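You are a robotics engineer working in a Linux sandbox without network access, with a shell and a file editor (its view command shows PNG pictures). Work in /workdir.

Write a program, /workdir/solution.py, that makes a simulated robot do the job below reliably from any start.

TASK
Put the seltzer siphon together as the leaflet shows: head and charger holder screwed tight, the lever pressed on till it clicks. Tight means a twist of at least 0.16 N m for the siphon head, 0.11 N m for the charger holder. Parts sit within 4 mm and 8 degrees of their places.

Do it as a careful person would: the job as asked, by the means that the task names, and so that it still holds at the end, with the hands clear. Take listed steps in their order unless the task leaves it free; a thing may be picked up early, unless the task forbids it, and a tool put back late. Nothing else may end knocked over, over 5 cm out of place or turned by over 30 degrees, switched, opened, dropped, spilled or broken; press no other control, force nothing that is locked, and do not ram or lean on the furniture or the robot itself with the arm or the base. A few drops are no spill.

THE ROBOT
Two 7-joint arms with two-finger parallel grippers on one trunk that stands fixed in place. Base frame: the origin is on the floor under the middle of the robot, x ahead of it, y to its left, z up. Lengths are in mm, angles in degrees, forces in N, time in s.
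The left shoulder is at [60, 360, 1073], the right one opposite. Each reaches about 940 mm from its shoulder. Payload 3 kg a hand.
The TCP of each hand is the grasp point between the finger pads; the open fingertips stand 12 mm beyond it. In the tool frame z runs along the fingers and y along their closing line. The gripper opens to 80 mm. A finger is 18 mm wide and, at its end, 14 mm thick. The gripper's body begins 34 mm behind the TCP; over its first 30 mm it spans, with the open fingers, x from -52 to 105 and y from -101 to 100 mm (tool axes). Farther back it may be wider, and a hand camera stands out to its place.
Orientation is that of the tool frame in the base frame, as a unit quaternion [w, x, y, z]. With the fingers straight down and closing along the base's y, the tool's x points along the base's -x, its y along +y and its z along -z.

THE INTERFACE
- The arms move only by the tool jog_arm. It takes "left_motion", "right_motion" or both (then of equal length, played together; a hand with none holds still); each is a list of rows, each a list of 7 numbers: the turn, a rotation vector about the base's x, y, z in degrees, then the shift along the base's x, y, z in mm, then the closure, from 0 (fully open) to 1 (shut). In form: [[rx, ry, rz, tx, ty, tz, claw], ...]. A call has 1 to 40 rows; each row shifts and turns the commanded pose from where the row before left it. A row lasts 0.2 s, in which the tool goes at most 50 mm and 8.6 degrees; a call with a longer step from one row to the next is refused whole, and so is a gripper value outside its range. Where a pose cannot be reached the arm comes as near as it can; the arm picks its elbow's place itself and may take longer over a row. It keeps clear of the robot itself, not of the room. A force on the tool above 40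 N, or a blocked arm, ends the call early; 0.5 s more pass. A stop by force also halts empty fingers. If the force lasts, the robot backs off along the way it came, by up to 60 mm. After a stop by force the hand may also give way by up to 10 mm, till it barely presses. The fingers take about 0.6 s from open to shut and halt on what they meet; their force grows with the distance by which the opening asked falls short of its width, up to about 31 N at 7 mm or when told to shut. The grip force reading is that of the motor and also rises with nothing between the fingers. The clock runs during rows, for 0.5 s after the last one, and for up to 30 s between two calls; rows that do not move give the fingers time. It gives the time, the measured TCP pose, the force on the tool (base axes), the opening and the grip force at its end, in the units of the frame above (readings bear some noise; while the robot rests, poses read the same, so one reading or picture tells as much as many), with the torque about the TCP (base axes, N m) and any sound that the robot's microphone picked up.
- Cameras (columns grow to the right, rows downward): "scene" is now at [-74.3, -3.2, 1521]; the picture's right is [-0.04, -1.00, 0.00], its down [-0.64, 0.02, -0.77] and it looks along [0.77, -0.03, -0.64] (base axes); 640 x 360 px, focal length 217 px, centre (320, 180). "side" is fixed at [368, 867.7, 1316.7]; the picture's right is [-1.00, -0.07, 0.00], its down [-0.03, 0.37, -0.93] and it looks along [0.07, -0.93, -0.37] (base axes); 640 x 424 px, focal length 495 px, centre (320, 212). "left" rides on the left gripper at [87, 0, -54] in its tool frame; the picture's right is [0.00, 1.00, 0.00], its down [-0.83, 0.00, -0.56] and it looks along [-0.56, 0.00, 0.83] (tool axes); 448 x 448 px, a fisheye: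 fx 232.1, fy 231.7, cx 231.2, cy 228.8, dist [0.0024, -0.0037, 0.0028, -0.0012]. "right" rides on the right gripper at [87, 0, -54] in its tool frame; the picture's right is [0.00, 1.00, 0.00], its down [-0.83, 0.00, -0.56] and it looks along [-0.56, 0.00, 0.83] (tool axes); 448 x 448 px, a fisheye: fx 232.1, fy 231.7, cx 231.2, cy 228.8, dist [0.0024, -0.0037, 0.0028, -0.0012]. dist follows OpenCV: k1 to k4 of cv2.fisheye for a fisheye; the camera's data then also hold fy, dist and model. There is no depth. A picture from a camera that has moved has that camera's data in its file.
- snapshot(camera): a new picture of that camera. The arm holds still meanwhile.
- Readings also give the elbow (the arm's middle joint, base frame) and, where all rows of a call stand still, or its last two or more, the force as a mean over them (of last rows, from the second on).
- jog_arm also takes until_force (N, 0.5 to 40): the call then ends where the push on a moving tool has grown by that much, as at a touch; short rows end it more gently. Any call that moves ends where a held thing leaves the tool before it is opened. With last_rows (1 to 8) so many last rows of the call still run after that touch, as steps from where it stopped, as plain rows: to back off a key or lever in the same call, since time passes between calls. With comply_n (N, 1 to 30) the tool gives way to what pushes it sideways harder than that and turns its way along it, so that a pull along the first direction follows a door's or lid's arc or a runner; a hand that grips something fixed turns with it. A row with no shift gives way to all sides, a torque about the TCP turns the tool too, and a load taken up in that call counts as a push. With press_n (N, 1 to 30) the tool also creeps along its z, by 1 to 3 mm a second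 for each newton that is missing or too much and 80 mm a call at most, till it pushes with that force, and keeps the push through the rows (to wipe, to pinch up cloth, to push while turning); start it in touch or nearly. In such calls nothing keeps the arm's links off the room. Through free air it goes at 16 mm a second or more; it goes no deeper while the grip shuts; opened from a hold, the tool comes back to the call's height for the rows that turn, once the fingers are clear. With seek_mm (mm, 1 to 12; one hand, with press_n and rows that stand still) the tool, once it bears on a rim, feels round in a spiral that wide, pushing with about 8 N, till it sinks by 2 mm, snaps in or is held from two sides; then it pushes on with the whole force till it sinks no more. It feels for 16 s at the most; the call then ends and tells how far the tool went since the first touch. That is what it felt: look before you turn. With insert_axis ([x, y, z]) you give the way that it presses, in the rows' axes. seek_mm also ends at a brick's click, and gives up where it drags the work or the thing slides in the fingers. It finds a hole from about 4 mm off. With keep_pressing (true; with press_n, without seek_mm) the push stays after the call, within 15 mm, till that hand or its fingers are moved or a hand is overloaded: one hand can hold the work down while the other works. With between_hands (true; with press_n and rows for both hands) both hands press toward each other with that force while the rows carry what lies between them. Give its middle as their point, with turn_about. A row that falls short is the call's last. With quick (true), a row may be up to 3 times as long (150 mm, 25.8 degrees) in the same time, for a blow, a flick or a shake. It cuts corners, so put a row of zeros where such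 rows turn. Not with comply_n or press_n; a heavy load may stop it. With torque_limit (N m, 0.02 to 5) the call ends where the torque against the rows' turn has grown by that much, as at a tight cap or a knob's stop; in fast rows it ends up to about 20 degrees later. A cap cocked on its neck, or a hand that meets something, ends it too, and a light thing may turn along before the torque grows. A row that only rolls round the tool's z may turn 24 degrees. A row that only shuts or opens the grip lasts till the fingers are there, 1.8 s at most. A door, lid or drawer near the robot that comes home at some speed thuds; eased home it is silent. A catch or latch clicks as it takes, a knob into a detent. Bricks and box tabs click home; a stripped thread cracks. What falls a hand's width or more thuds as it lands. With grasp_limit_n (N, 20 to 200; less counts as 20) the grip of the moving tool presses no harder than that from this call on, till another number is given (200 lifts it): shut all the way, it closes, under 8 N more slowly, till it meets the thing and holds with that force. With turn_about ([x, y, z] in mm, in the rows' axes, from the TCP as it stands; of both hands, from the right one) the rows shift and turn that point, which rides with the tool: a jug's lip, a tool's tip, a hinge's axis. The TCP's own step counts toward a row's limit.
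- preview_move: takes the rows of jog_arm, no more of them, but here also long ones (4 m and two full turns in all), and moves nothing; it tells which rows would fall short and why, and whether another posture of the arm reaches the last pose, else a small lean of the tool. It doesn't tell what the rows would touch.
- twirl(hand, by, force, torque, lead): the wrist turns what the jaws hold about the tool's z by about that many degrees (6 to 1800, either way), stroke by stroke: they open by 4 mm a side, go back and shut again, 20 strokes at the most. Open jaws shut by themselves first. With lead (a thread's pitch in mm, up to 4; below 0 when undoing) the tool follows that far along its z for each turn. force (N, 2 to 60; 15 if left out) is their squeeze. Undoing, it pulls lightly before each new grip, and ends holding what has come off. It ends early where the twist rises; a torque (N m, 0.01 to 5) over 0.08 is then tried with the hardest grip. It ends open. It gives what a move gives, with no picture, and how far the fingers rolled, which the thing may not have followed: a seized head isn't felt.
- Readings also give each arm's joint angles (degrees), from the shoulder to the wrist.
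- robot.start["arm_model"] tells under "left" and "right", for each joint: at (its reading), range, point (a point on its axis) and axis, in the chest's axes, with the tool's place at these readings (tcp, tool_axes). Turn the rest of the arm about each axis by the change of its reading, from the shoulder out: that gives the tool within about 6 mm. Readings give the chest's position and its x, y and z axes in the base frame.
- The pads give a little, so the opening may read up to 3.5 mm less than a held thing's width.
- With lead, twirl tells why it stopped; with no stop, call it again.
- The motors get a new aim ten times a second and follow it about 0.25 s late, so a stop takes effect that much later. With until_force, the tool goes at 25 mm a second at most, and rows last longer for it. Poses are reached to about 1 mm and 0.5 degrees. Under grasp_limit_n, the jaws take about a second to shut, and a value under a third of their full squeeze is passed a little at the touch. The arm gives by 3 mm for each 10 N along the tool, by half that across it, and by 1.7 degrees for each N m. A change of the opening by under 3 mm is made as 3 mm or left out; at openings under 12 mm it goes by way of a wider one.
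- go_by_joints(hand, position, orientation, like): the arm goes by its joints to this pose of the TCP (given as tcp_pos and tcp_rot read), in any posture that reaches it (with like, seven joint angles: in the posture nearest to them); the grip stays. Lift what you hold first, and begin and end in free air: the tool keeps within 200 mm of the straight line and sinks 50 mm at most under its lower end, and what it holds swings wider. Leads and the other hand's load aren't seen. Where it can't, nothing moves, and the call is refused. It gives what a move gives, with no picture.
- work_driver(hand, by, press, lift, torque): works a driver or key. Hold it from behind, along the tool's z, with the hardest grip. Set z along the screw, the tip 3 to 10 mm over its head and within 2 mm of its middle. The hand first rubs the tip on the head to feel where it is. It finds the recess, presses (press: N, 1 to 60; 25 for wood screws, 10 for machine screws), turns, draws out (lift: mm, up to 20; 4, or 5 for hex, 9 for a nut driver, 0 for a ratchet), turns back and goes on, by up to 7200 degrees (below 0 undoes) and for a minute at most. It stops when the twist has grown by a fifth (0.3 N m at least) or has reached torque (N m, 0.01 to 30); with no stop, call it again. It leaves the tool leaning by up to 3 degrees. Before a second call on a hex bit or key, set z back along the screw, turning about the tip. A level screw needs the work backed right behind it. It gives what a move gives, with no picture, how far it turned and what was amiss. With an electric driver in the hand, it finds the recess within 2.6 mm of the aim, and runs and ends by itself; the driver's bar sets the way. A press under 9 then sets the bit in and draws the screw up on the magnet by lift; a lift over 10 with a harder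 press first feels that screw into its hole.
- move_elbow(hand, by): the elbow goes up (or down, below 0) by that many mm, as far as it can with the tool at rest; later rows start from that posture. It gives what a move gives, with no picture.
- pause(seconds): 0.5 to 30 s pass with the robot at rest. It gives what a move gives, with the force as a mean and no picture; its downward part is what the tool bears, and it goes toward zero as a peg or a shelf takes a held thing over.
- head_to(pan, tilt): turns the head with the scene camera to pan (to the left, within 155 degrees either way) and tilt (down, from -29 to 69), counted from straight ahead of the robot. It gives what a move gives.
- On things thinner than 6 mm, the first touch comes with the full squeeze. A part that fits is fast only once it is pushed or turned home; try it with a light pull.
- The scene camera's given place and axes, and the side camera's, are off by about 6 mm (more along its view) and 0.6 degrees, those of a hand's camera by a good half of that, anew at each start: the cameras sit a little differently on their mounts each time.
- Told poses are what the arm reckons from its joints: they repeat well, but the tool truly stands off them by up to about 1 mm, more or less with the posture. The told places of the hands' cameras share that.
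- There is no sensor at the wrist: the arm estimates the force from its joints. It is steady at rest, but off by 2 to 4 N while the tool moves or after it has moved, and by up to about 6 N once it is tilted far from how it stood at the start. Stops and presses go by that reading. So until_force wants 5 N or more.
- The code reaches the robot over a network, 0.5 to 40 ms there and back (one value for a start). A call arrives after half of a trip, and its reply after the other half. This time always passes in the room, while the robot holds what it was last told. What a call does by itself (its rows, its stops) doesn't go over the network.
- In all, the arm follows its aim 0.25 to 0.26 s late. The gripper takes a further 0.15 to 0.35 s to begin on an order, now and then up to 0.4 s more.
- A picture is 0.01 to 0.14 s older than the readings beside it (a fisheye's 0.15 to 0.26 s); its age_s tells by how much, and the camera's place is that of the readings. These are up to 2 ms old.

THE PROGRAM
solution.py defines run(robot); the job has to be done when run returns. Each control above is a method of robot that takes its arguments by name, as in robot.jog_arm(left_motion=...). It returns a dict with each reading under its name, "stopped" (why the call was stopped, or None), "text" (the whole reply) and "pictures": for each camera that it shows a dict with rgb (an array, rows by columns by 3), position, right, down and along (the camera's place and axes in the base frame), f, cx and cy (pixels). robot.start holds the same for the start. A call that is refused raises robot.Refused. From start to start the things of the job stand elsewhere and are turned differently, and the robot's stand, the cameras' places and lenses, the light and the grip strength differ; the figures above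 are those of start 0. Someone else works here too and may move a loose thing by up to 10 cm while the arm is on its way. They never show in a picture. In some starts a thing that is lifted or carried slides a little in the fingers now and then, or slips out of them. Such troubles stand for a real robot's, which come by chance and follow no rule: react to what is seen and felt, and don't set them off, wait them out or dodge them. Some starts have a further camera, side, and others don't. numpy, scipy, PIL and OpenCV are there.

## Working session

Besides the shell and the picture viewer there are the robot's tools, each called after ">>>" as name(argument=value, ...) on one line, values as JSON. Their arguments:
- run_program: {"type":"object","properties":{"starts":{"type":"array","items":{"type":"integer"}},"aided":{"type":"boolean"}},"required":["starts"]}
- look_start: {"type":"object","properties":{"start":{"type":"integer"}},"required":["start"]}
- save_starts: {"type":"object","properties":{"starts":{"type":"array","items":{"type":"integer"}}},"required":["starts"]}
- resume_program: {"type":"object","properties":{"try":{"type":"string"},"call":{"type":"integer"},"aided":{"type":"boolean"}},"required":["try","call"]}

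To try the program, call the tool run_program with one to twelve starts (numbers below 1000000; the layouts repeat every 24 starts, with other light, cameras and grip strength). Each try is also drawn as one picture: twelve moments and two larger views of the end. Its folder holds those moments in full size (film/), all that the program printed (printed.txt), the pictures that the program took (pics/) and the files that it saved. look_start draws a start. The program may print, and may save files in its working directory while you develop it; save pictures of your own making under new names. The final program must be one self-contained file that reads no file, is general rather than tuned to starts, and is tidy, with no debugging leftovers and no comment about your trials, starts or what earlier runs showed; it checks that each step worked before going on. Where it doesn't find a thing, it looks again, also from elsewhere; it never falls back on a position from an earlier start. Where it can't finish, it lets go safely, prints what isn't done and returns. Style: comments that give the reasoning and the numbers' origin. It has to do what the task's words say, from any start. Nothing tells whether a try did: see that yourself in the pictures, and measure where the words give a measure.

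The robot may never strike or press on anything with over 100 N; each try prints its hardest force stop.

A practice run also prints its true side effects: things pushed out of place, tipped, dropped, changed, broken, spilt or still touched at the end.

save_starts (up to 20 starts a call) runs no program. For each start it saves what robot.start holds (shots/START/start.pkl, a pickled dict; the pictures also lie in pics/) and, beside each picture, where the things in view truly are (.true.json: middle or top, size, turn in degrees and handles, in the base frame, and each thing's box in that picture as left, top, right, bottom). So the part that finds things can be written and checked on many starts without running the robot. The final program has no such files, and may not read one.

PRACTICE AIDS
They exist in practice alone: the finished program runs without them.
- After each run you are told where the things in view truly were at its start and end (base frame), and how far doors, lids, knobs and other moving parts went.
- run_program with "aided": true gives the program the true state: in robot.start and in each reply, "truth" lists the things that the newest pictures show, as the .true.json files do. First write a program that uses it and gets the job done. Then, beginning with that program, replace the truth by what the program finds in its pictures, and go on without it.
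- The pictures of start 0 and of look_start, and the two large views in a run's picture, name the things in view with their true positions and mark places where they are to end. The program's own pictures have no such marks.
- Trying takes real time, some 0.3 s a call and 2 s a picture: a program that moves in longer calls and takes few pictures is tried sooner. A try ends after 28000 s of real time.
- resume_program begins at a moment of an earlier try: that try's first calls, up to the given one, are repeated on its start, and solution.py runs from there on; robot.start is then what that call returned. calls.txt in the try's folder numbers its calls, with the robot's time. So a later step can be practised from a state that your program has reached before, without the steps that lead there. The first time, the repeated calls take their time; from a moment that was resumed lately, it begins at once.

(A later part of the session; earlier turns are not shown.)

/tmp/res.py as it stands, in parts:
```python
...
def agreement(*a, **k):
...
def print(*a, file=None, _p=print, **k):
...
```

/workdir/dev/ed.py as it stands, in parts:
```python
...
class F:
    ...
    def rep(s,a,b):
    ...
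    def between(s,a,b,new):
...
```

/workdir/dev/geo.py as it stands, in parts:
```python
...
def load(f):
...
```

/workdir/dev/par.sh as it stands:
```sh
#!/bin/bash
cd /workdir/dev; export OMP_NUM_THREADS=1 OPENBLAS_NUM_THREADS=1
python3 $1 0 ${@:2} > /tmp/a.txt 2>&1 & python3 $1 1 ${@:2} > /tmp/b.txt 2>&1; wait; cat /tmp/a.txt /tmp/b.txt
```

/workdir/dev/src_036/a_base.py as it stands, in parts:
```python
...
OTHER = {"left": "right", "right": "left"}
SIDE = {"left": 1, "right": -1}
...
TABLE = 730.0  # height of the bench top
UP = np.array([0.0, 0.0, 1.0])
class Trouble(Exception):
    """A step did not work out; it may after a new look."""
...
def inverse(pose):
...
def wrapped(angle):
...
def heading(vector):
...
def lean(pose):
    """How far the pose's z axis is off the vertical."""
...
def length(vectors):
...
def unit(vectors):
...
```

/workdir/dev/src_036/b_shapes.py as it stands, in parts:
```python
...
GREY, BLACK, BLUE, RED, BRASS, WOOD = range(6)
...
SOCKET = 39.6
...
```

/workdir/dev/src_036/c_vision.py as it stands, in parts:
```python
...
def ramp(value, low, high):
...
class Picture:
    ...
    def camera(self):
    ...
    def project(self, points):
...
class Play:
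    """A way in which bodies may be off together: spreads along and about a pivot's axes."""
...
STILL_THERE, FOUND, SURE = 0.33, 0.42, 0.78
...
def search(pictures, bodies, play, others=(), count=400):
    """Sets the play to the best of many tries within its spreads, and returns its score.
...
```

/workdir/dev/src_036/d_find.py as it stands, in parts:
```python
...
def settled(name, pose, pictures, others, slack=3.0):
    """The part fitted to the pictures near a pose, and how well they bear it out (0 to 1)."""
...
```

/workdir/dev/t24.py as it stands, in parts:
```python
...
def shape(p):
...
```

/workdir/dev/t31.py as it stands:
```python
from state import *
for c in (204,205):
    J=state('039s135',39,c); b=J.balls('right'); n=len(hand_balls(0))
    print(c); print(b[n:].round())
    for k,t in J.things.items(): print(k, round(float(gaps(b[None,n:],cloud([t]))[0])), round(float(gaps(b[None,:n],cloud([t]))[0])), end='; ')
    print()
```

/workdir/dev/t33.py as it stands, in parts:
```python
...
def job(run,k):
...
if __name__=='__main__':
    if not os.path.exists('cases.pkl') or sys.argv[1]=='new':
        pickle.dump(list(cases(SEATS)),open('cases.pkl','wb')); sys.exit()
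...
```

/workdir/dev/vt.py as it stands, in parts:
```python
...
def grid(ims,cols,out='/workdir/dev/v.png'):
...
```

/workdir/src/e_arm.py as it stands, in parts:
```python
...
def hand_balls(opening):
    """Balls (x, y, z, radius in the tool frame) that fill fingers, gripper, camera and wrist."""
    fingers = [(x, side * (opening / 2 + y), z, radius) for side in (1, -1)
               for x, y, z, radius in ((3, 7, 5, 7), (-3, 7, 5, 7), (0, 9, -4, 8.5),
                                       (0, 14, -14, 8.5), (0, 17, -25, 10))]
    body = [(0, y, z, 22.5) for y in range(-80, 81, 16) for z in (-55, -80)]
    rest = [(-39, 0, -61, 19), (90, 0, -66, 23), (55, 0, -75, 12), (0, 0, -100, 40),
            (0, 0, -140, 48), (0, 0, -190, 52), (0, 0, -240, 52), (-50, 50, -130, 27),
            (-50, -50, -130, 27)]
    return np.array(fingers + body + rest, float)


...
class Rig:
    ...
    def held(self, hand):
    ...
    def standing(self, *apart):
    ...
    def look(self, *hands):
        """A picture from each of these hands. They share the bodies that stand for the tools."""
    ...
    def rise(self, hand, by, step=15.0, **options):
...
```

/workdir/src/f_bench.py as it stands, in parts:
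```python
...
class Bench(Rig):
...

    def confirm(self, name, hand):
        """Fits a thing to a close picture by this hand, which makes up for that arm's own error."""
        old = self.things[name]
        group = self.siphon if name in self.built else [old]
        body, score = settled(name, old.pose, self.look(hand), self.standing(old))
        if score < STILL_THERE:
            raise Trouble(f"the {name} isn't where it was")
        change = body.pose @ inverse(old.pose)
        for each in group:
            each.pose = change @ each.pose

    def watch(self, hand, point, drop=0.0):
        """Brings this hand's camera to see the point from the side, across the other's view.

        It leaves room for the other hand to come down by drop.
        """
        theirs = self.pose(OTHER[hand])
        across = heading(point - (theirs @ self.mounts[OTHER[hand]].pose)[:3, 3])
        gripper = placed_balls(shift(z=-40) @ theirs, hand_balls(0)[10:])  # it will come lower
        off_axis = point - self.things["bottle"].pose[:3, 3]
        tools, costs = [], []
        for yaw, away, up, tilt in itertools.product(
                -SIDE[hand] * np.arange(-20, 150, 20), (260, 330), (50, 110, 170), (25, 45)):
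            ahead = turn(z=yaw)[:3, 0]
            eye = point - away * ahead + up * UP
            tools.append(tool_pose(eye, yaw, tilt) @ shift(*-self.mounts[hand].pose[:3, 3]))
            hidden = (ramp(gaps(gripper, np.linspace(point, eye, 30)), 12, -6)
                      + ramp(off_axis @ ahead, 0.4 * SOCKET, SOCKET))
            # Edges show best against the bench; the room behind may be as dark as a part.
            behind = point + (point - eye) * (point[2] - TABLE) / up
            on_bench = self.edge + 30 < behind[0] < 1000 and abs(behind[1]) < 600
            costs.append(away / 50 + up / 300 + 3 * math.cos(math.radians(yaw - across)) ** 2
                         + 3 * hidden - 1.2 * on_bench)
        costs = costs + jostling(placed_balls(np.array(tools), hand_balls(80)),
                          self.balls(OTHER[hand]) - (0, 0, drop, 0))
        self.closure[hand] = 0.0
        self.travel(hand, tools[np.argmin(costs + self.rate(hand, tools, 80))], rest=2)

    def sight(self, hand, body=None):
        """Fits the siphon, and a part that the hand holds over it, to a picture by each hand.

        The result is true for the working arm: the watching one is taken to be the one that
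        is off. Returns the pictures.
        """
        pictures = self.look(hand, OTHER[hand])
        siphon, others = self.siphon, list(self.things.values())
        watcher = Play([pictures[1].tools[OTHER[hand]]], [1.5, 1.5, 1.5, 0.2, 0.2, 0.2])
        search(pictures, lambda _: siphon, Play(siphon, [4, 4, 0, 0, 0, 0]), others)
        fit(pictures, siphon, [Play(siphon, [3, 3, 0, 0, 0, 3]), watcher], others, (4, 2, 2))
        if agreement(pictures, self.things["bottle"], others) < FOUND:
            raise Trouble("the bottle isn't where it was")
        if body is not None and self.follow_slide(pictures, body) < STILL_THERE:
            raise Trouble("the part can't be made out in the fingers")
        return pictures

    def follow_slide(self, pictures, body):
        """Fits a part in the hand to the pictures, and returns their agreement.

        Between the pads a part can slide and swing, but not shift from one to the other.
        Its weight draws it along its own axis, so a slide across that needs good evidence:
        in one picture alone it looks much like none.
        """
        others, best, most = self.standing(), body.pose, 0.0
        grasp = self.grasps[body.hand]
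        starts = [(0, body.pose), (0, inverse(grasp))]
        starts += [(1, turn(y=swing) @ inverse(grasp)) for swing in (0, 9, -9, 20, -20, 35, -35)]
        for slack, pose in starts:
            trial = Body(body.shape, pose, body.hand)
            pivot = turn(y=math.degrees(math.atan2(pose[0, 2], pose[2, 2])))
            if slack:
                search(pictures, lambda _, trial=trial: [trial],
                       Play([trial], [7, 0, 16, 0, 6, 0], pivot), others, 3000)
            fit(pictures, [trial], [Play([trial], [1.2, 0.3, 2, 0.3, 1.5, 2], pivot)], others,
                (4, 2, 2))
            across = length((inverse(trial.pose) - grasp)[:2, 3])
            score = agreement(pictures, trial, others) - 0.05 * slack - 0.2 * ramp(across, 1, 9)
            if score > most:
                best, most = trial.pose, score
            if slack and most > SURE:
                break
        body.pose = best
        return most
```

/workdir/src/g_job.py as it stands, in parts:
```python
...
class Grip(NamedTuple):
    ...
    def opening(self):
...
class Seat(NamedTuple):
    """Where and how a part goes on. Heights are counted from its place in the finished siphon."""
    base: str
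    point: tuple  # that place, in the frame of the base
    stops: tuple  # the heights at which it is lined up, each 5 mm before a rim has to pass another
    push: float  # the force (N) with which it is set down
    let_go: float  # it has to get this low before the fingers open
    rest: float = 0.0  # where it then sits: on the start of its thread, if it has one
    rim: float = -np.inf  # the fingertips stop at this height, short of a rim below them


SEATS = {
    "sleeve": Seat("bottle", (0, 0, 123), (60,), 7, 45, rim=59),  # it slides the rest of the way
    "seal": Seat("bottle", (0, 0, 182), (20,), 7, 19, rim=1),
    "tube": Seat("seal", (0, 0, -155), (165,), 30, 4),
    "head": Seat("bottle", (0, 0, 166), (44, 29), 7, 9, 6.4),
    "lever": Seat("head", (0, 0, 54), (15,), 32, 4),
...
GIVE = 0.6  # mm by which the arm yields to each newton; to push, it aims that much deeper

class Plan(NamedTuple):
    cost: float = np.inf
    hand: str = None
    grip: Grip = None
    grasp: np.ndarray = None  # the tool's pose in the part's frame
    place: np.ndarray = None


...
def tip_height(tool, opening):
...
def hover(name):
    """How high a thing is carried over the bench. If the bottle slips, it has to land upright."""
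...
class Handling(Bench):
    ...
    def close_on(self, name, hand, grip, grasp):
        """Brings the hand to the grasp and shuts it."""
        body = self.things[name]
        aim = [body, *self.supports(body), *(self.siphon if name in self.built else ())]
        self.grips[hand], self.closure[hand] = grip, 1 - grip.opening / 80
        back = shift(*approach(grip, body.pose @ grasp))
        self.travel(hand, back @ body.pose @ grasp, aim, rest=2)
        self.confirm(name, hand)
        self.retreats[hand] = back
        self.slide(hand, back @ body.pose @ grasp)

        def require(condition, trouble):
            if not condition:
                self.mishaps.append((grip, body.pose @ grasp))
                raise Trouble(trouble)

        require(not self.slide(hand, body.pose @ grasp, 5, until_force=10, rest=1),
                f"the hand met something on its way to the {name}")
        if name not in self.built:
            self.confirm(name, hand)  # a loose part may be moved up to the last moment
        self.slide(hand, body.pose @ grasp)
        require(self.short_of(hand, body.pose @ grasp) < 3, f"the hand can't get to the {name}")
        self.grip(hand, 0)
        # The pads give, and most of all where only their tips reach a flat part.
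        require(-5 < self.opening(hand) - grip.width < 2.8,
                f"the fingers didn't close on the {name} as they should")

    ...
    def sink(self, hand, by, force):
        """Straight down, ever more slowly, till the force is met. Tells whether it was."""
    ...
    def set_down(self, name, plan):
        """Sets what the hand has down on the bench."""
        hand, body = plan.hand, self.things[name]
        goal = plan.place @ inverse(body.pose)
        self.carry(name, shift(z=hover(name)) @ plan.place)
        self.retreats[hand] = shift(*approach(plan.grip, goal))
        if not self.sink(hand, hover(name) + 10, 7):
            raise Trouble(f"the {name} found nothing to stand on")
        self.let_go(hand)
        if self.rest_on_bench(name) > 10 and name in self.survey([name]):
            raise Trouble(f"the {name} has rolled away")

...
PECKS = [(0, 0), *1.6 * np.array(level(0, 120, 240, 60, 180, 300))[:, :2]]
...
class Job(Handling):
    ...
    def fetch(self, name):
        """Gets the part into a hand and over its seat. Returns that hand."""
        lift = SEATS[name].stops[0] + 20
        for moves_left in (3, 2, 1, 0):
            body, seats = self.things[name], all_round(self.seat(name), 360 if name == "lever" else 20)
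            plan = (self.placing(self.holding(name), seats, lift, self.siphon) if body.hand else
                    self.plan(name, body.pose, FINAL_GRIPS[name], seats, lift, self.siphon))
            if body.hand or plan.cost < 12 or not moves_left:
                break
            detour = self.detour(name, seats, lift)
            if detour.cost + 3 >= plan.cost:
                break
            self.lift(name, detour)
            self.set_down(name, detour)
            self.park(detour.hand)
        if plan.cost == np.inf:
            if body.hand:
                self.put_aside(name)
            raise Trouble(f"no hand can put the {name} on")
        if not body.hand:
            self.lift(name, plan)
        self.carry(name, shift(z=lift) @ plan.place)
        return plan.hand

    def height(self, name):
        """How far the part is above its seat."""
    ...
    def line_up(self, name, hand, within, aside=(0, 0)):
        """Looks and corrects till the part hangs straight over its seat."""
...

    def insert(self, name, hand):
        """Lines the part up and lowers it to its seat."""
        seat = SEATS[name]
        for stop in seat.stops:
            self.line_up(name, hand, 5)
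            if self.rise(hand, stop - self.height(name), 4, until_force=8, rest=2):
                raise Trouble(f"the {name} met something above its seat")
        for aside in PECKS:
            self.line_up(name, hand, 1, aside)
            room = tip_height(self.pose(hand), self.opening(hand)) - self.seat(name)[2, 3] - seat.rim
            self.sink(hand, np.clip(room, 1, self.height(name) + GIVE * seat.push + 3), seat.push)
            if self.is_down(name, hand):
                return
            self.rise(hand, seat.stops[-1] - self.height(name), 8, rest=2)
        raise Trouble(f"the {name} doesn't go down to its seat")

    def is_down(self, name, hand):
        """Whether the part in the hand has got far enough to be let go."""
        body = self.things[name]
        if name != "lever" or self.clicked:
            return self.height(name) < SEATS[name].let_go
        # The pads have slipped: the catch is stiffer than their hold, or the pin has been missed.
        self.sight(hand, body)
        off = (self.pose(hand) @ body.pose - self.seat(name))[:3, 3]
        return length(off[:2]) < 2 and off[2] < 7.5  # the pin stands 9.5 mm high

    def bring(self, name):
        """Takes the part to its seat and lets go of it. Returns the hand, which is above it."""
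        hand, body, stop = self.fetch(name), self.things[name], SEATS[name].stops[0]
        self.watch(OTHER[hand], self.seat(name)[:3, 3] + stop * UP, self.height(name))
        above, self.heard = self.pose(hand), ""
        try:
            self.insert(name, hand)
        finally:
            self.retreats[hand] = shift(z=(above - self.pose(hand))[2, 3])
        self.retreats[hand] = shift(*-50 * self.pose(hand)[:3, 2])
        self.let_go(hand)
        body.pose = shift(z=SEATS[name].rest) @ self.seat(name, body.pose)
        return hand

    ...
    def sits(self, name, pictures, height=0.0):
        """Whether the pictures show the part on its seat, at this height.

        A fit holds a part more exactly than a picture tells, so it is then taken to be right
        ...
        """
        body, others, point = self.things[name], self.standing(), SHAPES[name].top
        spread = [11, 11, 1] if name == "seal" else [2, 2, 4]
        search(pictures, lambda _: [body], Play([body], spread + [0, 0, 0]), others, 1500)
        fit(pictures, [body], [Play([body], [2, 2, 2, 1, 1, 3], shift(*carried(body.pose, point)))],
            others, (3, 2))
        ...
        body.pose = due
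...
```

```bash
cd /workdir; cat > /tmp/e.py <<'EOF'
import sys; sys.path.insert(0,'/workdir/dev')
from ed import F
with F('src/f_bench.py') as f:
    f.rep('''        Its weight draws it along its own axis, so a slide across that needs good evidence:
        in one picture alone it looks much like none.
''','''        Its weight draws it along its own axis. A slide across that is believed only if the
        side view bears it out, since the hand's own camera can hardly tell it.
''')
    f.rep('[7, 0, 16, 0, 6, 0]','[9, 0, 16, 0, 6, 0]')
    f.rep('''            score = agreement(pictures, trial, others) - 0.05 * slack - 0.2 * ramp(across, 1, 9)
''','''            doubt = ramp(across, 1, 6) * ramp(agreement(pictures[1:], trial, others), SURE, FOUND)
            score = agreement(pictures, trial, others) - 0.05 * slack - 0.2 * doubt
''')
EOF
python3 /tmp/e.py; cd dev; ./par.sh t33.py; python3 t34.py o | grep -v "^sea"; grep -B3 -A1 "take sleeve" ../runs/034_start115/log.txt ../runs/036_start19/log.txt -h | cut -c1-200; python3 k2.py 034s115:12:sleeve,raw 036s19:12:sleeve,raw 034s115:13:sleeve,raw
```

```text
charger 69 65 anchor 0.90/1.74/2.32 fit 0.88/1.51/2.24 own 0.45/0.67/0.84 side on 43 0.55/0.60/0.75 off 0.45/0.57/0.76
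head 143 133 anchor 1.07/2.00/2.55 fit 0.70/1.28/1.70 own 0.69/0.80/0.85 side on 112 0.54/0.65/0.72 off 0.50/0.59/0.68
holder 102 89 anchor 1.21/2.25/2.59 fit 0.74/1.57/2.21 own 0.51/0.60/0.71 side on 62 0.32/0.66/0.79 off 0.19/0.51/0.79
lever 80 71 anchor 0.87/1.90/2.58 fit 0.71/1.15/1.83 own 0.32/0.59/0.82 side on 28 0.41/0.50/0.61 off 0.05/0.23/0.60
sleeve 114 88 anchor 1.10/1.99/2.36 fit 0.66/1.04/1.45 own 0.74/0.82/0.89 side on 79 0.55/0.70/0.81 off 0.73/0.76/0.85
tube 115 97 anchor 1.11/1.99/2.57 fit 0.69/1.20/2.25 own 0.53/0.65/0.78 side on 87 0.61/0.72/0.85 off 0.68/0.76/0.88
hol 035s14 74 e0 [-2.   2.1 -2.1] e1 [-1.6  2.  -1.9] s 0.76 0.75 0.76 1 lean 0/0
hol 035s14 75 e0 [-0.8  2.3 -2.5] e1 [-0.5  1.9 -3.1] s 0.79 0.82 0.76 1 lean 3/1
hol 036s121 53 e0 [-1.2  0.6 -2. ] e1 [-0.1  0.2 -4.3] s 0.67 0.69 0.60 1 lean 0/1
lev 039s138 42 e0 [ 10.   -4.9 -19.5] e1 [ 6.6  1.7 -7.2] s 0.33 0.49 0.53 0 lean 28/53
lev 039s138 43 e0 [  9.3  -5.2 -20.7] e1 [ 11.5 -11.1 -13.7] s 0.29 0.36 0.58 0 lean 1/53
tub 030s10 24 e0 [ 3.6 -1.3 -0.3] e1 [-0.7  0.1  3.7] s 0.73 0.69 0.84 1 lean 0/0
tub 030s18 39 e0 [-1.7 -0.9  0.4] e1 [-0.2  0.5 -4.3] s 0.63 0.63 0.61 1 lean 1/0
tub 035s14 23 e0 [-0.8  0.5  3.6] e1 [-0.6  0.5  3.4] s 0.81 0.69 0.77 1 lean 0/0
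c37 t90  confirm k10 r bottle err[ 0.4 -0.6 -0.2] [0.85]
c40 t98  confirm k11 l sleeve err[ 0.8 -1.   0.5] [0.82]
c43 t101  confirm k12 l sleeve err[-5.8  4.4  0.5] [0.67]
c45 t103 take sleeve left cost 1.8 at [817.8 169.5 793.4 -49.9   0.  -24.1] op 24.1 38.6
c50 t116  sight k13 bottle err[ 0.7 -1.6 -0.2] | sleeve err[ 0.6 -0.9 -0.6] lean 0.2/1 slid [-6.2 -6.4  0.  -0.1 -0.   0.3] [0.9, 0.71, 0.84]
--
c36 t86  confirm k10 l bottle err[ 0.3 -0.5 -0.2] [0.93]
c39 t92  confirm k11 l sleeve err[-0.4  1.7  0.5] [0.74]
c42 t95  confirm k12 l sleeve err[-3.7  4.1  0.5] [0.73]
c44 t98 take sleeve left cost 1.9 at [820.3 169.3 793.9 -49.7   0.3 -24.2] op 24.3 28.2
c49 t106  sight k13 bottle err[ 0.8 -0.8 -0.2] | sleeve err[ 1.  -0.2 -0.6] slid [ 4.6  4.6 -0.3  0.1 -0.1  0.1] [0.91, 0.67, 0.8, 0.79, 0.81, 0.56, 0.49]
```

View /workdir/dev/v.png

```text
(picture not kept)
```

```bash
cd /workdir/dev; cat > t35.py <<'EOF'
import glob,re,numpy as np,collections
D=collections.defaultdict(list)
for f in sorted(glob.glob('/workdir/runs/03[3-9]_*/log.txt')):
    L=open(f).read().split('\n')
    for a,b,c in zip(L,L[1:],L[2:]):
        if 'confirm' in a and 'confirm' in b and 'take' in c:
            m=[re.search(r'confirm k\d+ . (\w+) err\[([^\]]*)\]',x) for x in (a,b)]
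            if all(m) and m[0][1]==m[1][1]:
                e=[np.array(x[2].split(),float)[:2] for x in m]; D[m[0][1]].append([np.hypot(*e[0]),np.hypot(*e[1]),np.hypot(*(e[1]-e[0]))])
for k,v in D.items(): print(k,len(v),*['%s %.1f/%.1f/%.1f'%(n,*np.percentile(np.array(v)[:,i],[50,90,100])) for i,n in enumerate(('first','second','change'))])
EOF
python3 t35.py
```

```text
sleeve 53 first 1.0/2.3/3.5 second 1.1/2.3/7.3 change 0.7/2.8/8.5
seal 65 first 1.3/2.3/3.2 second 1.3/2.4/3.3 change 0.6/1.3/2.1
tube 63 first 1.4/2.8/5.3 second 1.7/4.0/5.5 change 0.8/2.2/6.0
head 56 first 1.6/2.7/4.2 second 1.7/3.2/4.1 change 0.7/1.4/2.5
charger 43 first 1.3/2.5/3.7 second 1.0/2.3/3.1 change 0.7/1.2/1.7
holder 53 first 1.4/2.4/2.7 second 1.6/2.8/97.5 change 0.4/1.2/97.6
lever 53 first 1.1/2.4/4.1 second 1.3/2.2/3.6 change 0.6/1.5/2.2
```

```bash
cd /workdir; cat > /tmp/e.py <<'EOF'
import sys; sys.path.insert(0,'/workdir/dev')
from ed import F
with F('src/f_bench.py') as f:
    f.between('    def confirm(', '    def watch(', '''    def refit(self, name, hand):
        """A thing's pose in a close picture by this hand, if it is still there."""
        old = self.things[name]
        body, score = settled(name, old.pose, self.look(hand), self.standing(old))
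        if score < STILL_THERE:
            raise Trouble(f"the {name} isn't where it was")
        return body.pose

    def confirm(self, name, hand):
        """Takes a thing to be where this hand sees it, which makes up for that arm's own error."""
        change = self.refit(name, hand) @ inverse(self.things[name].pose)
        for body in self.siphon if name in self.built else [self.things[name]]:
            body.pose = change @ body.pose

''')
with F('src/g_job.py') as f:
    f.rep('''            self.confirm(name, hand)  # a loose''','''            self.refit(name, hand)  # a loose''')
    f.between('    def insert(', '    def bring(', '''    def insert(self, name, hand):
        """Lines the part up and lowers it gently. Only once it has entered is it pushed home."""
        seat = SEATS[name]
        for aside in PECKS:
            for stop in seat.stops:
                self.line_up(name, hand, 5)
                if self.rise(hand, stop - self.height(name), 4, until_force=8, rest=2):
                    raise Trouble(f"the {name} met something above its seat")
            self.line_up(name, hand, 1, aside)
            room = tip_height(self.pose(hand), self.opening(hand)) - self.seat(name)[2, 3] - seat.rim
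            floor = seat.entered - 3 if seat.push else -GIVE * TOUCH - 3
            self.sink(hand, np.clip(room, 1, self.height(name) - floor), TOUCH)
            if self.height(name) < seat.entered and (not seat.push or self.push_home(name, hand)):
                return
            self.rise(hand, seat.stops[0] + CLEAR - self.height(name), 8, rest=2)
        raise Trouble(f"the {name} doesn't go down to its seat")

    def push_home(self, name, hand):
        """Pushes on a part that has entered, unless it has only given way in the fingers."""
        body = self.things[name]
        self.sight(hand, body)
        pose = self.pose(hand) @ body.pose
        x, y, z = (pose - self.seat(name))[:3, 3]
        if math.hypot(x, y) > 2.5 or z > SEATS[name].entered or lean(pose) > 8:
            return False
        self.sink(hand, z + GIVE * SEATS[name].push + 3, SEATS[name].push)
        return True

''')
EOF
python3 /tmp/e.py; grep -A6 "take tube" runs/039_start13[0-3]/log.txt -h | grep -E "sight|sank" | cut -c1-220; sed -n '/^c.* take tube/,/inspect/p' runs/039_start130/log.txt | cut -c1-60
```

```text
c98 t181  sight k23 bottle err[ 0.8 -0.8 -0.2] | tube err[ 0.6 -0.4  0. ] lean 0.3/1 slid [-0.9 -2.4  0.3  0.1  0.1  0. ] [0.89, 0.83, 0.83]
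c102 t184  sight k24 bottle err[ 0.8 -0.5 -0.2] | tube err[ 0.4 -0.2 -0.2] lean 0.3/1 slid [-0.8 -2.   0.1  0.1  0.1 -0. ] [0.87, 0.84, 0.84]
c104 t195  sank [np.float64(-0.3)] at [664.1  98.7 935.4 -10.6  -0.4 -35.8] op 11.2
c108 t198  sight k25 bottle err[ 1.7  0.2 -0.2] |  [0.91]
c97 t177  sight k23 bottle err[ 1.  -0.1 -0.2] | tube err[ 0.  -0.2  0.3] slid [-1.2  0.7 -0.2 -0.1  0.1 -0.1] [0.86, 0.83, 0.83]
c101 t180  sight k24 bottle err[ 0.6  0.  -0.2] | tube err[-0.3  0.8  0.4] slid [-1.2  0.6 -0.4 -0.   0.2 -0.4] [0.89, 0.8, 0.76]
c103 t190  sank [np.float64(0.1)] at [639.5   0.9 934.4  39.5  -0.  -12.6] op 11.1
c107 t194  sight k25 bottle err[ 0.1  0.1 -0.2] |  [0.9]
c85 t159  sight k21 bottle err[-0.7  0.1 -0.2] | tube err[-0.9  0.1  0.5] slid [ 0.8  1.5  0.5  0.6 -0.3  0.1] [0.9, 0.81, 0.81]
c89 t162  sight k22 bottle err[-0.4  0.1 -0.2] | tube err[-0.2  0.3 -0.2] slid [ 0.6  1.3  0.3  0.5 -0.2  0.2] [0.89, 0.81, 0.81]
c91 t173  sank [np.float64(0.5)] at [632.4 -66.8 934.1 -18.2  -0.2 -11.9] op 11.4
c95 t176  sight k23 bottle err[-1.1  0.5 -0.2] |  [0.9]
c96 t183  sight k23 bottle err[ 1.3 -1.1 -0.2] | tube err[ 0.7 -0.6  1.3] slid [ 0.2 -0.2  1.8 -0.5 -0.2  0.3] [0.92, 0.74, 0.67, 0.6, 0.66, 0.38, 0.44]
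c100 t187  sight k24 bottle err[ 1.7 -0.9 -0.2] | tube err[ 0.7 -0.9  1.4] slid [ 0.3 -0.9  1.9 -0.7 -0.2  0.5] [0.91, 0.76, 0.71, 0.55, 0.75, 0.36, 0.42]
c102 t197  sank [np.float64(0.3)] at [601.4 179.2 932.4  17.7  -0.1   0.1] op 11.4
c106 t201  sight k25 bottle err[ 1.4 -0.8 -0.2] |  [0.91]
c93 t173 take tube left cost 2.8 at [898.8  87.1 915.2 -12. 
c98 t181  sight k23 bottle err[ 0.8 -0.8 -0.2] | tube err[ 0
c102 t184  sight k24 bottle err[ 0.8 -0.5 -0.2] | tube err[ 
c104 t186    ! l stopped in row 38 (left hand): the force on
c104 t195  sank [np.float64(-0.3)] at [664.1  98.7 935.4 -10
c108 t198  sight k25 bottle err[ 1.7  0.2 -0.2] |  [0.91]
c108 t198  inspect tube err[ 0.3  0.1 -0.2] True off [ 1.4 -
```

```bash
cd /workdir; cat > /tmp/e.py <<'EOF'
import sys; sys.path.insert(0,'/workdir/dev')
from ed import F
with F('src/g_job.py') as f:
    f.between('    push: float  #', 'class Plan(', '''    entered: float  # it has to get this low before it is pushed or let go
    push: float = 0.0  # the force (N) that gets a push fit home; they take 25 at the most
    rest: float = 0.0  # where it sits at first: on the start of its thread, if it has one
    rim: float = -np.inf  # the fingertips stop at this height, short of a rim below them


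SEATS = {
    "sleeve": Seat("bottle", (0, 0, 123), (60,), 45, rim=59),  # it slides the rest of the way
    "seal": Seat("bottle", (0, 0, 182), (20,), 19, rim=1),
    "tube": Seat("seal", (0, 0, -155), (165,), 150, push=30),
    "head": Seat("bottle", (0, 0, 166), (44, 29), 9, rest=6.4),
    "lever": Seat("head", (0, 0, 54), (15,), 6, push=32),
    "charger": Seat("head", (0, SOCKET, 22), (33,), 10),
    "holder": Seat("head", (0, SOCKET, 37), (55, 18), 8, rest=4.3),
}
CLEAR = 20.0  # a part arrives this far above its first stop, in case it has slid on the way
TOUCH = 7.0  # N: the least that stands out from the force reading's error
GIVE = 0.6  # mm by which the arm yields to each newton; to push, it aims that much deeper


''')
    f.rep('lift = SEATS[name].stops[0] + 20','lift = SEATS[name].stops[0] + CLEAR')
    f.rep('hover(name) + 10, 7)','hover(name) + 10, TOUCH)')
    f.rep('''        spread = [11, 11, 1] if name == "seal" else [2, 2, 4]
        search(pictures, lambda _: [body], Play([body], spread + [0, 0, 0]), others, 1500)
''','''        spread = [11, 11, 1, 0, 0, 0] if name == "seal" else [2, 2, 4, 0, 0, 14 * (name == "lever")]
        search(pictures, lambda _: [body], Play([body], spread), others, 1500)
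''')
EOF
python3 /tmp/e.py; cd dev; cat > t36.py <<'EOF'
# which watching places are chosen for a part, by weight of the bench background
from t33 import *
import inspect,textwrap
src=open('/workdir/src/f_bench.py').read(); src=textwrap.dedent(src[src.index('    def watch('):src.index('    def sight(')])
for w in ([1.2,2.5],[1.8,4])[int(sys.argv[1])]:
  exec(re.sub(r'[\d.]+ \* on_bench','%f * on_bench'%w,src))
  for nm in ('lever','holder'):
    out=[]
    for run,k,name,anchor,n in pickle.load(open('cases.pkl','rb')):
        if name!=nm or n!=1: continue
        J=job(run,k); h=J.things[name].hand; got=[]; J.travel=lambda hand,goal,**k: got.append(goal)
        p=J.seat(name)[:3,3]+SEATS[name].stops[0]*UP
        watch(J,OTHER[h],p,J.height(name)); eye=(got[0]@J.mounts[OTHER[h]].pose)[:3,3]; up=eye[2]-p[2]; behind=p+(p-eye)*(p[2]-TABLE)/up
        own=(J.pose(h)@J.mounts[h].pose)[:3,3]; a=abs(wrapped(heading(p-eye)-heading(p-own)))
        out.append((J.edge+30<behind[0]<1000 and abs(behind[1])<600,up,min(a,180-a)))
    o=np.array(out); print(w,nm,len(o),'on',o[:,0].sum(),'up',np.percentile(o[:,1],[10,50,90]),'angle',np.percentile(o[:,2],[0,10,50,90]))
EOF
./par.sh t36.py
```

```text
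1.2 lever 35 on 19.0 up [ 50. 110. 170.] angle [30.44 38.28 62.74 86.85]
1.2 holder 31 on 27.0 up [ 50. 170. 170.] angle [23.21 57.11 80.84 87.41]
2.5 lever 35 on 33.0 up [110. 110. 170.] angle [20.05 30.53 49.05 75.3 ]
2.5 holder 31 on 30.0 up [110. 170. 170.] angle [23.21 57.11 79.78 87.41]
1.8 lever 35 on 25.0 up [ 50. 110. 170.] angle [29.24 37.57 56.14 85.75]
1.8 holder 31 on 29.0 up [110. 170. 170.] angle [23.21 57.11 80.52 87.41]
4 lever 35 on 35.0 up [110. 110. 170.] angle [20.05 30.53 49.05 68.2 ]
4 holder 31 on 31.0 up [110. 170. 170.] angle [19.78 55.08 79.13 87.41]
```

```bash
cd /workdir; cat > /tmp/e.py <<'EOF'
import sys; sys.path.insert(0,'/workdir/dev')
from ed import F
with F('src/f_bench.py') as f:
    f.rep('''        tools, costs = [], []
        for yaw, away''','''        dark = any((body.shape.stuff == BLACK).all() for body in self.held(OTHER[hand]))
        tools, costs = [], []
        for yaw, away''')
    f.rep('1.2 * on_bench','(2.5 if dark else 1.2) * on_bench')
EOF
python3 /tmp/e.py; cd dev; ./par.sh t12.py | cut -c1-200
```

```text
0 4s the bottle can't be brought to a free place
Traceback (most recent call last):
  File "/workdir/dev/t12.py", line 28, in <module>
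    if name in('head','holder'): out.append('hold'+str([p.hand[0]+'%.0f'%p.cost for p in [J.hold_for(name,J.things['bottle'].pose)]]))
                                                        ~~~~~~^^^
TypeError: 'NoneType' object is not subscriptable
1 4s the bottle can't be brought to a free place
Traceback (most recent call last):
  File "/workdir/dev/t12.py", line 28, in <module>
    if name in('head','holder'): out.append('hold'+str([p.hand[0]+'%.0f'%p.cost for p in [J.hold_for(name,J.things['bottle'].pose)]]))
                                                        ~~~~~~^^^
TypeError: 'NoneType' object is not subscriptable
```

```bash
cd /workdir; cat > /tmp/e.py <<'EOF'
import sys; sys.path.insert(0,'/workdir/dev')
from ed import F
with F('src/e_arm.py') as f:
    f.between('        # The forearm runs back', '        self.home = ', '''        # The forearm runs back from the wrist. That is wide along its hinge, and has a thick
        # plate on the side toward the other arm. Balls: back, inward, across, radius.
        balls = np.array(
            [(back, 0, 0, 58) for back in range(0, 400, 55)]
            + [(back, inward, 0, 42) for back in range(0, 200, 55) for inward in (-75, 75)]
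            + [(back, 102, across, 30) for back in range(-15, 190, 35) for across in (-24, 24)])
        back = self.axes[4] * np.sign(self.axes[4] @ (self.points[3] - self.points[4]))
        ways = [back, -SIDE[hand] * self.axes[5], np.cross(back, self.axes[5])]
        self.forearm = np.c_[self.points[4] + balls[:, :3] @ ways, balls[:, 3]]
''')
EOF
python3 /tmp/e.py; cd dev; python3 t31.py | grep bottle; ./par.sh t12.py | cut -c1-200
```

```text
bottle 40 12; rack 40 40; peg 40 40; head 16 40; holder 40 40; charger 40 40; lever 40 5; 
bottle 40 19; rack 40 40; peg 40 40; head -5 40; holder 40 40; charger 40 40; lever 40 10; 
0 13s [bottle r41/0->[650. 100.]] sle l2/24 sea r1/12 tub l0/12 hea r1/12 hold['r19'] lev r1/0 cha l3/35 INF [holder r12/24->[ 670. -140.]] hol r6/35 hold['r17']
2 6s [bottle l32/0->[597. 120.]] sle l2/24 sea l1/12 tub r1/24 hea l1/12 hold['r20'] lev r3/12 cha l0/12 hol r6/35 hold['l21']
4 7s [bottle r19/0->[585. 140.]] sle l2/24 sea l0/12 tub l1/12 hea r1/12 hold['r20'] lev r1/0 cha r0/0 hol r6/45 hold['l18']
6 6s [bottle r31/12->[634. 180.]] sle l2/24 sea r0/12 tub l0/12 hea r2/24 hold['r19'] lev l3/24 cha l0/0 hol r8/24 hold['r17']
8 12s [bottle r34/0->[689. -40.]] sle l2/12 sea r2/0 tub r0/12 hea r1/0 hold['r19'] lev r1/12 cha l0/12 INF [holder r12/35->[649. 208.]] hol l8/24 hold['r18']
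10 5s [bottle r28/0->[643. 100.]] sle l3/35 sea l2/12 tub l3/35 hea r1/0 hold['l20'] lev r4/35 cha r1/12 hol r6/45 hold['l17']
12 12s sle l2/24 sea l0/0 tub l1/12 hea r3/35 hold['l20'] lev r2/0 cha l1/12 r22/12 [holder r7/12->[612.  92.]] hol l6/35 hold['r17']
14 13s [bottle r27/0->[ 621. -160.]] sle l2/12 sea l0/0 tub l1/12 hea r1/12 hold['l20'] lev r3/24 cha l1/24 l21/12 [holder l6/0->[592.  60.]] hol l6/35 hold['r20']
16 6s [bottle r26/0->[725.  40.]] sle l2/12 sea l0/12 tub l0/0 hea r1/12 hold['r19'] lev r2/0 cha l0/0 hol r6/45 hold['l18']
18 10s sle l2/24 sea l2/12 tub l1/12 hea r1/0 hold['l19'] lev r0/0 cha r4/35 r86/12 [holder r7/12->[ 622. -120.]] hol r6/35 hold['l17']
20 5s [bottle l20/0->[650.  60.]] sle l2/24 sea r1/12 tub l1/0 hea r2/12 hold['l20'] lev r2/12 cha r1/0 hol r9/24 hold['l18']
22 14s [bottle l24/12->[627. 100.]] sle l2/24 sea r0/0 tub l1/24 hea r1/0 hold['r21'] lev r1/0 cha r0/0 r48/0 [holder r7/0->[ 599. -100.]] hol r6/35 hold['l18']
1 7s [bottle r23/12->[607. 140.]] sle l2/24 sea r0/12 tub l0/12 hea r1/12 hold['r20'] INF [lever r3/24->[ 586. -120.]] lev l0/0 cha r1/0 hol r8/24 hold['l19']
3 5s sle l2/24 sea r0/0 tub l1/12 hea r1/0 hold['r19'] lev r1/0 cha r2/24 hol r6/45 hold['r17']
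5 5s [bottle r38/12->[750. -20.]] sle l2/24 sea l0/12 tub l1/12 hea r1/12 hold['r20'] lev l5/12 cha r3/35 hol r6/35 hold['l17']
7 13s [bottle l22/12->[640. -80.]] sle l2/24 sea l1/12 tub l0/12 hea r1/12 hold['r19'] lev r2/0 cha l1/12 r84/12 [holder r6/12->[600. 160.]] hol l6/35 hold['l17']
9 7s [bottle l26/0->[613. 180.]] sle l2/24 sea r0/0 tub l1/24 hea r1/0 hold['r19'] lev r4/0 cha l0/12 hol r6/45 hold['r17']
11 6s [bottle r17/0->[649.   0.]] sle l2/12 sea l0/12 tub r1/12 hea r1/0 hold['l19'] lev r0/0 cha r0/0 hol r6/35 hold['l17']
13 13s [bottle r29/0->[ 616. -120.]] sle l2/12 sea l0/0 tub l1/0 hea r2/12 hold['l20'] lev l5/12 cha l0/0 r84/12 [holder r7/12->[624. 140.]] hol l6/35 hold['r17']
15 7s [bottle r30/0->[605. -20.]] sle l2/24 sea r1/12 tub l1/12 hea r1/0 hold['l19'] INF [lever r3/24->[ 590. -185.]] lev r0/0 cha r2/24 hol l7/35 hold['l17']
17 6s [bottle r26/12->[650. -40.]] sle l4/24 sea r0/0 tub r1/12 hea r1/12 hold['l19'] lev r3/12 cha l2/24 hol r6/45 hold['l17']
19 13s [bottle l25/12->[595. 140.]] sle l2/24 sea r0/0 tub l0/12 hea r1/0 hold['r20'] lev l0/12 cha l0/0 INF [holder r7/12->[595. -72.]] hol r6/35 hold['r17']
21 14s [bottle l43/12->[708. -80.]] sle l2/24 sea l1/12 tub l1/12 hea r1/12 hold['r19'] INF [lever l4/24->[607.  80.]] lev r0/0 cha l1/24 INF [holder r9/24->[648.  60.]] hol r6/35 hold['l17']
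23 7s [bottle r36/12->[645. 180.]] sle l2/12 sea l0/12 tub l1/0 hea r1/12 hold['r20'] lev l2/12 cha l0/12 hol r6/35 hold['r22']
```

```bash
cd /workdir/dev; cat > t37.py <<'EOF'
from t33 import *
ims=[]; cs=[c for c in pickle.load(open('cases.pkl','rb')) if c[0][:3]=='039' and c[4]==1]; cnt={'left':0,'right':0}
for run,k,name,anchor,n in cs[3::5]:
    J=job(run,k); h=J.things[name].hand; P=J.pics[1]
    if cnt[h]>=3: continue
    cnt[h]+=1
    im=np.ascontiguousarray(P.data['rgb'][:,:,::-1]); B=J.balls(h); nb=len(hand_balls(0)); eye=P.camera[:3,3]
    for i,b in enumerate(B[:nb]):
        if i<32: continue
        l=b[:3]-eye; d=unit(l); u=unit(np.cross(d,(0,0,1))); v=np.cross(d,u); a=np.arcsin(min(b[3]/length(l),1))
        t=np.linspace(0,2*np.pi,40)[:,None]; r=d*np.cos(a)+np.sin(a)*(u*np.cos(t)+v*np.sin(t))
        cv2.polylines(im,[P.project(eye+100*r).astype(np.int32)],True,(0,255,255),1,cv2.LINE_AA)
    im=cv2.resize(np.ascontiguousarray(im[::-1,::-1][0:260,80:360]),None,fx=1.4,fy=1.4); cv2.putText(im,h+' y->%s'%np.sign(-(P.camera[:3,0]@J.pose(h)[:3,1]))+' y to cam %.1f'%(unit(eye-J.pose(h)[:3,3])@J.pose(h)[:3,1]),(2,350),0,.5,(0,255,0)); ims.append(im)
grid(ims,3)
EOF
python3 t37.py
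```

```text
(no output)
```

View /workdir/dev/v.png

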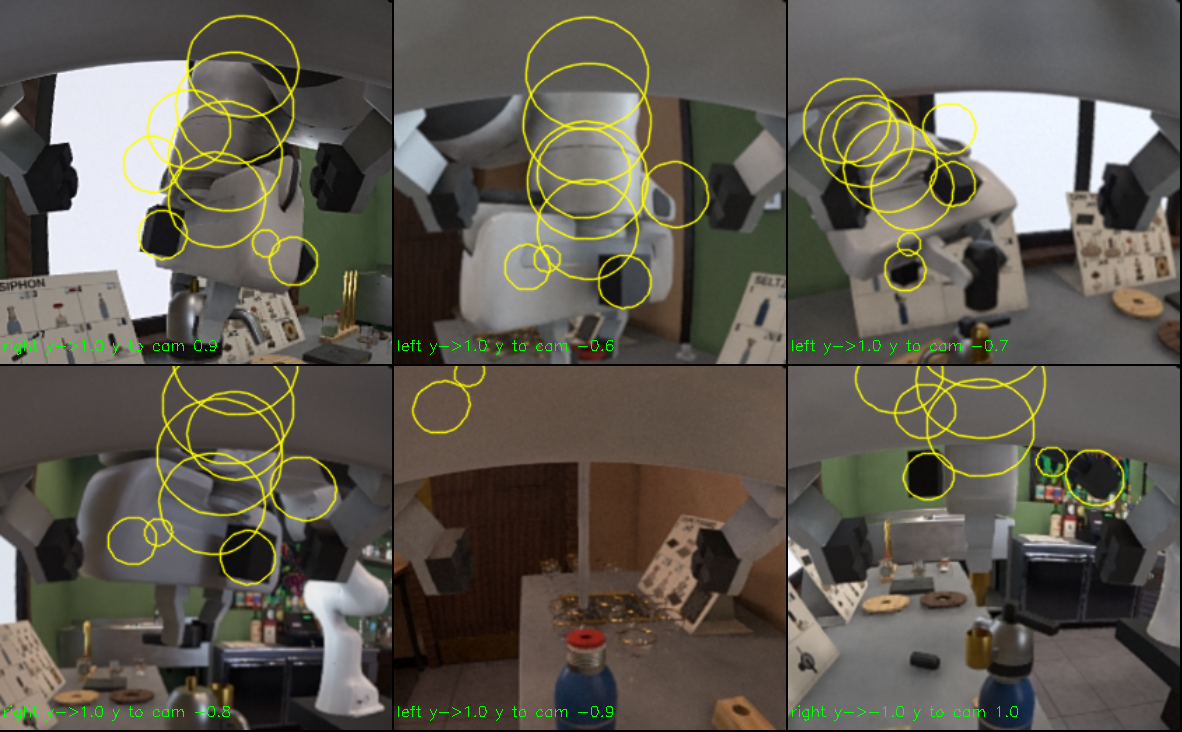

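```bash
cd /workdir; cat > /tmp/e.py <<'EOF'
import sys; sys.path.insert(0,'/workdir/dev')
from ed import F
with F('src/e_arm.py') as f:
    f.rep('''(0, 0, -240, 52), (-50, 50, -130, 27),
            (-50, -50, -130, 27)]''','''(0, 0, -240, 52), (0, 70, -126, 31),
            (0, -70, -126, 31)]''')
EOF
python3 /tmp/e.py; python3 dev/build.py; awk 'length>100 {print FILENAME":"FNR": "$0}' src/*.py; which pyflakes flake8 pylint ruff pycodestyle; cd dev;  ./par.sh t12.py | grep -cE "hol [lr]"; grep -E "can't|Error" /tmp/a.txt /tmp/b.txt
```

```text
src/b_shapes.py:119:         Solid(BLUE, [(0, 0), (31, 0), (31, 122.5), (29.7, 131.5), (27.2, 140), (17, 156), (0, 156)]),
src/b_shapes.py:145:     "peg": Shape(Solid(WOOD, [(0, 0), (20, 0), (20, 6), (9, 6), (9, 20), (4, 20), (4, 27), (0, 27)])),
src/c_vision.py:111:             self.slopes[blur] = [cv2.Sobel(soft, -1, 1 - way, way, ksize=1) * gain for way in (0, 1)]
src/c_vision.py:156:         profile = self.strength(self.pixels + np.outer(offsets, self.doubt)[..., None] * self.normal, 0.7)
src/d_find.py:15:     return shift(*-carried(pose, shape.middle)[:2], TABLE - carried(pose, shape.points)[:, 2].min()) @ pose
src/d_find.py:26:     "bottle": [(0, 0)], "rack": [(0, 0)], "seal": [(0, 0)], "tube": [(86.6, 0)], "charger": [(90, 0)],
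src/d_find.py:113:             play = Play([body], share * np.array([slack, 8, 0, 0, 0, 11]), body.pose @ inverse(centred))
src/e_arm.py:96:         low, high = np.minimum(self.limits[:, 0], joints - 6), np.maximum(self.limits[:, 1], joints + 6)
src/e_arm.py:321:                 # Close quarters at the ends can't be helped, and from a barred state it may get out.
src/e_arm.py:322:                 unavoidable = np.maximum(np.minimum.accumulate(crowded), min(crowded[[0, -1]].max(), 9))
src/f_bench.py:63:         """A camera sits off its told place, most of all along its view. The fingers show how far."""
src/f_bench.py:100:         with_it = {"bottle": filter(self.on_siphon, self.things), "rack": IN_RACK, "seal": ["peg"]}.get(name, ())
src/f_bench.py:109:             body = find(name, rests if self.calibrated else rests[:1], pictures, others, self.clutter)
src/g_job.py:39:     "head": [Grip((0, 0, 29.5), 3, 45.9, level(43, 137, 223, 317), LEANING),  # past spout and socket
src/g_job.py:105:     """The cost of working over these points. Straight down, a hand gets 770 mm from its shoulder."""
src/g_job.py:205:                     best = min(best, self.placing(pick, places, lift, aim, extra, best.cost), key=COST)
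src/g_job.py:254:         return bool(self.held(hand)) and self.opening(hand) > 3 and self.now[hand + "_grip_force"] > 5
src/g_job.py:309:         """Takes a thing to have settled into the nearest of its ways to rest. Returns by how much."""
src/g_job.py:465:             body, seats = self.things[name], all_round(self.seat(name), 360 if name == "lever" else 20)
src/g_job.py:514:             room = tip_height(self.pose(hand), self.opening(hand)) - self.seat(name)[2, 3] - seat.rim
src/g_job.py:567:             picks = self.picks(self.siphon, [Grip((0, 0, 184), 8, 33, level(way, way + 180), (0,), 40)])
24which: no pyflakes in (/usr/local/sbin:/usr/local/bin:/usr/sbin:/usr/bin:/sbin:/bin)
which: no flake8 in (/usr/local/sbin:/usr/local/bin:/usr/sbin:/usr/bin:/sbin:/bin)
which: no pylint in (/usr/local/sbin:/usr/local/bin:/usr/sbin:/usr/bin:/sbin:/bin)
which: no ruff in (/usr/local/sbin:/usr/local/bin:/usr/sbin:/usr/bin:/sbin:/bin)
which: no pycodestyle in (/usr/local/sbin:/usr/local/bin:/usr/sbin:/usr/bin:/sbin:/bin)
```

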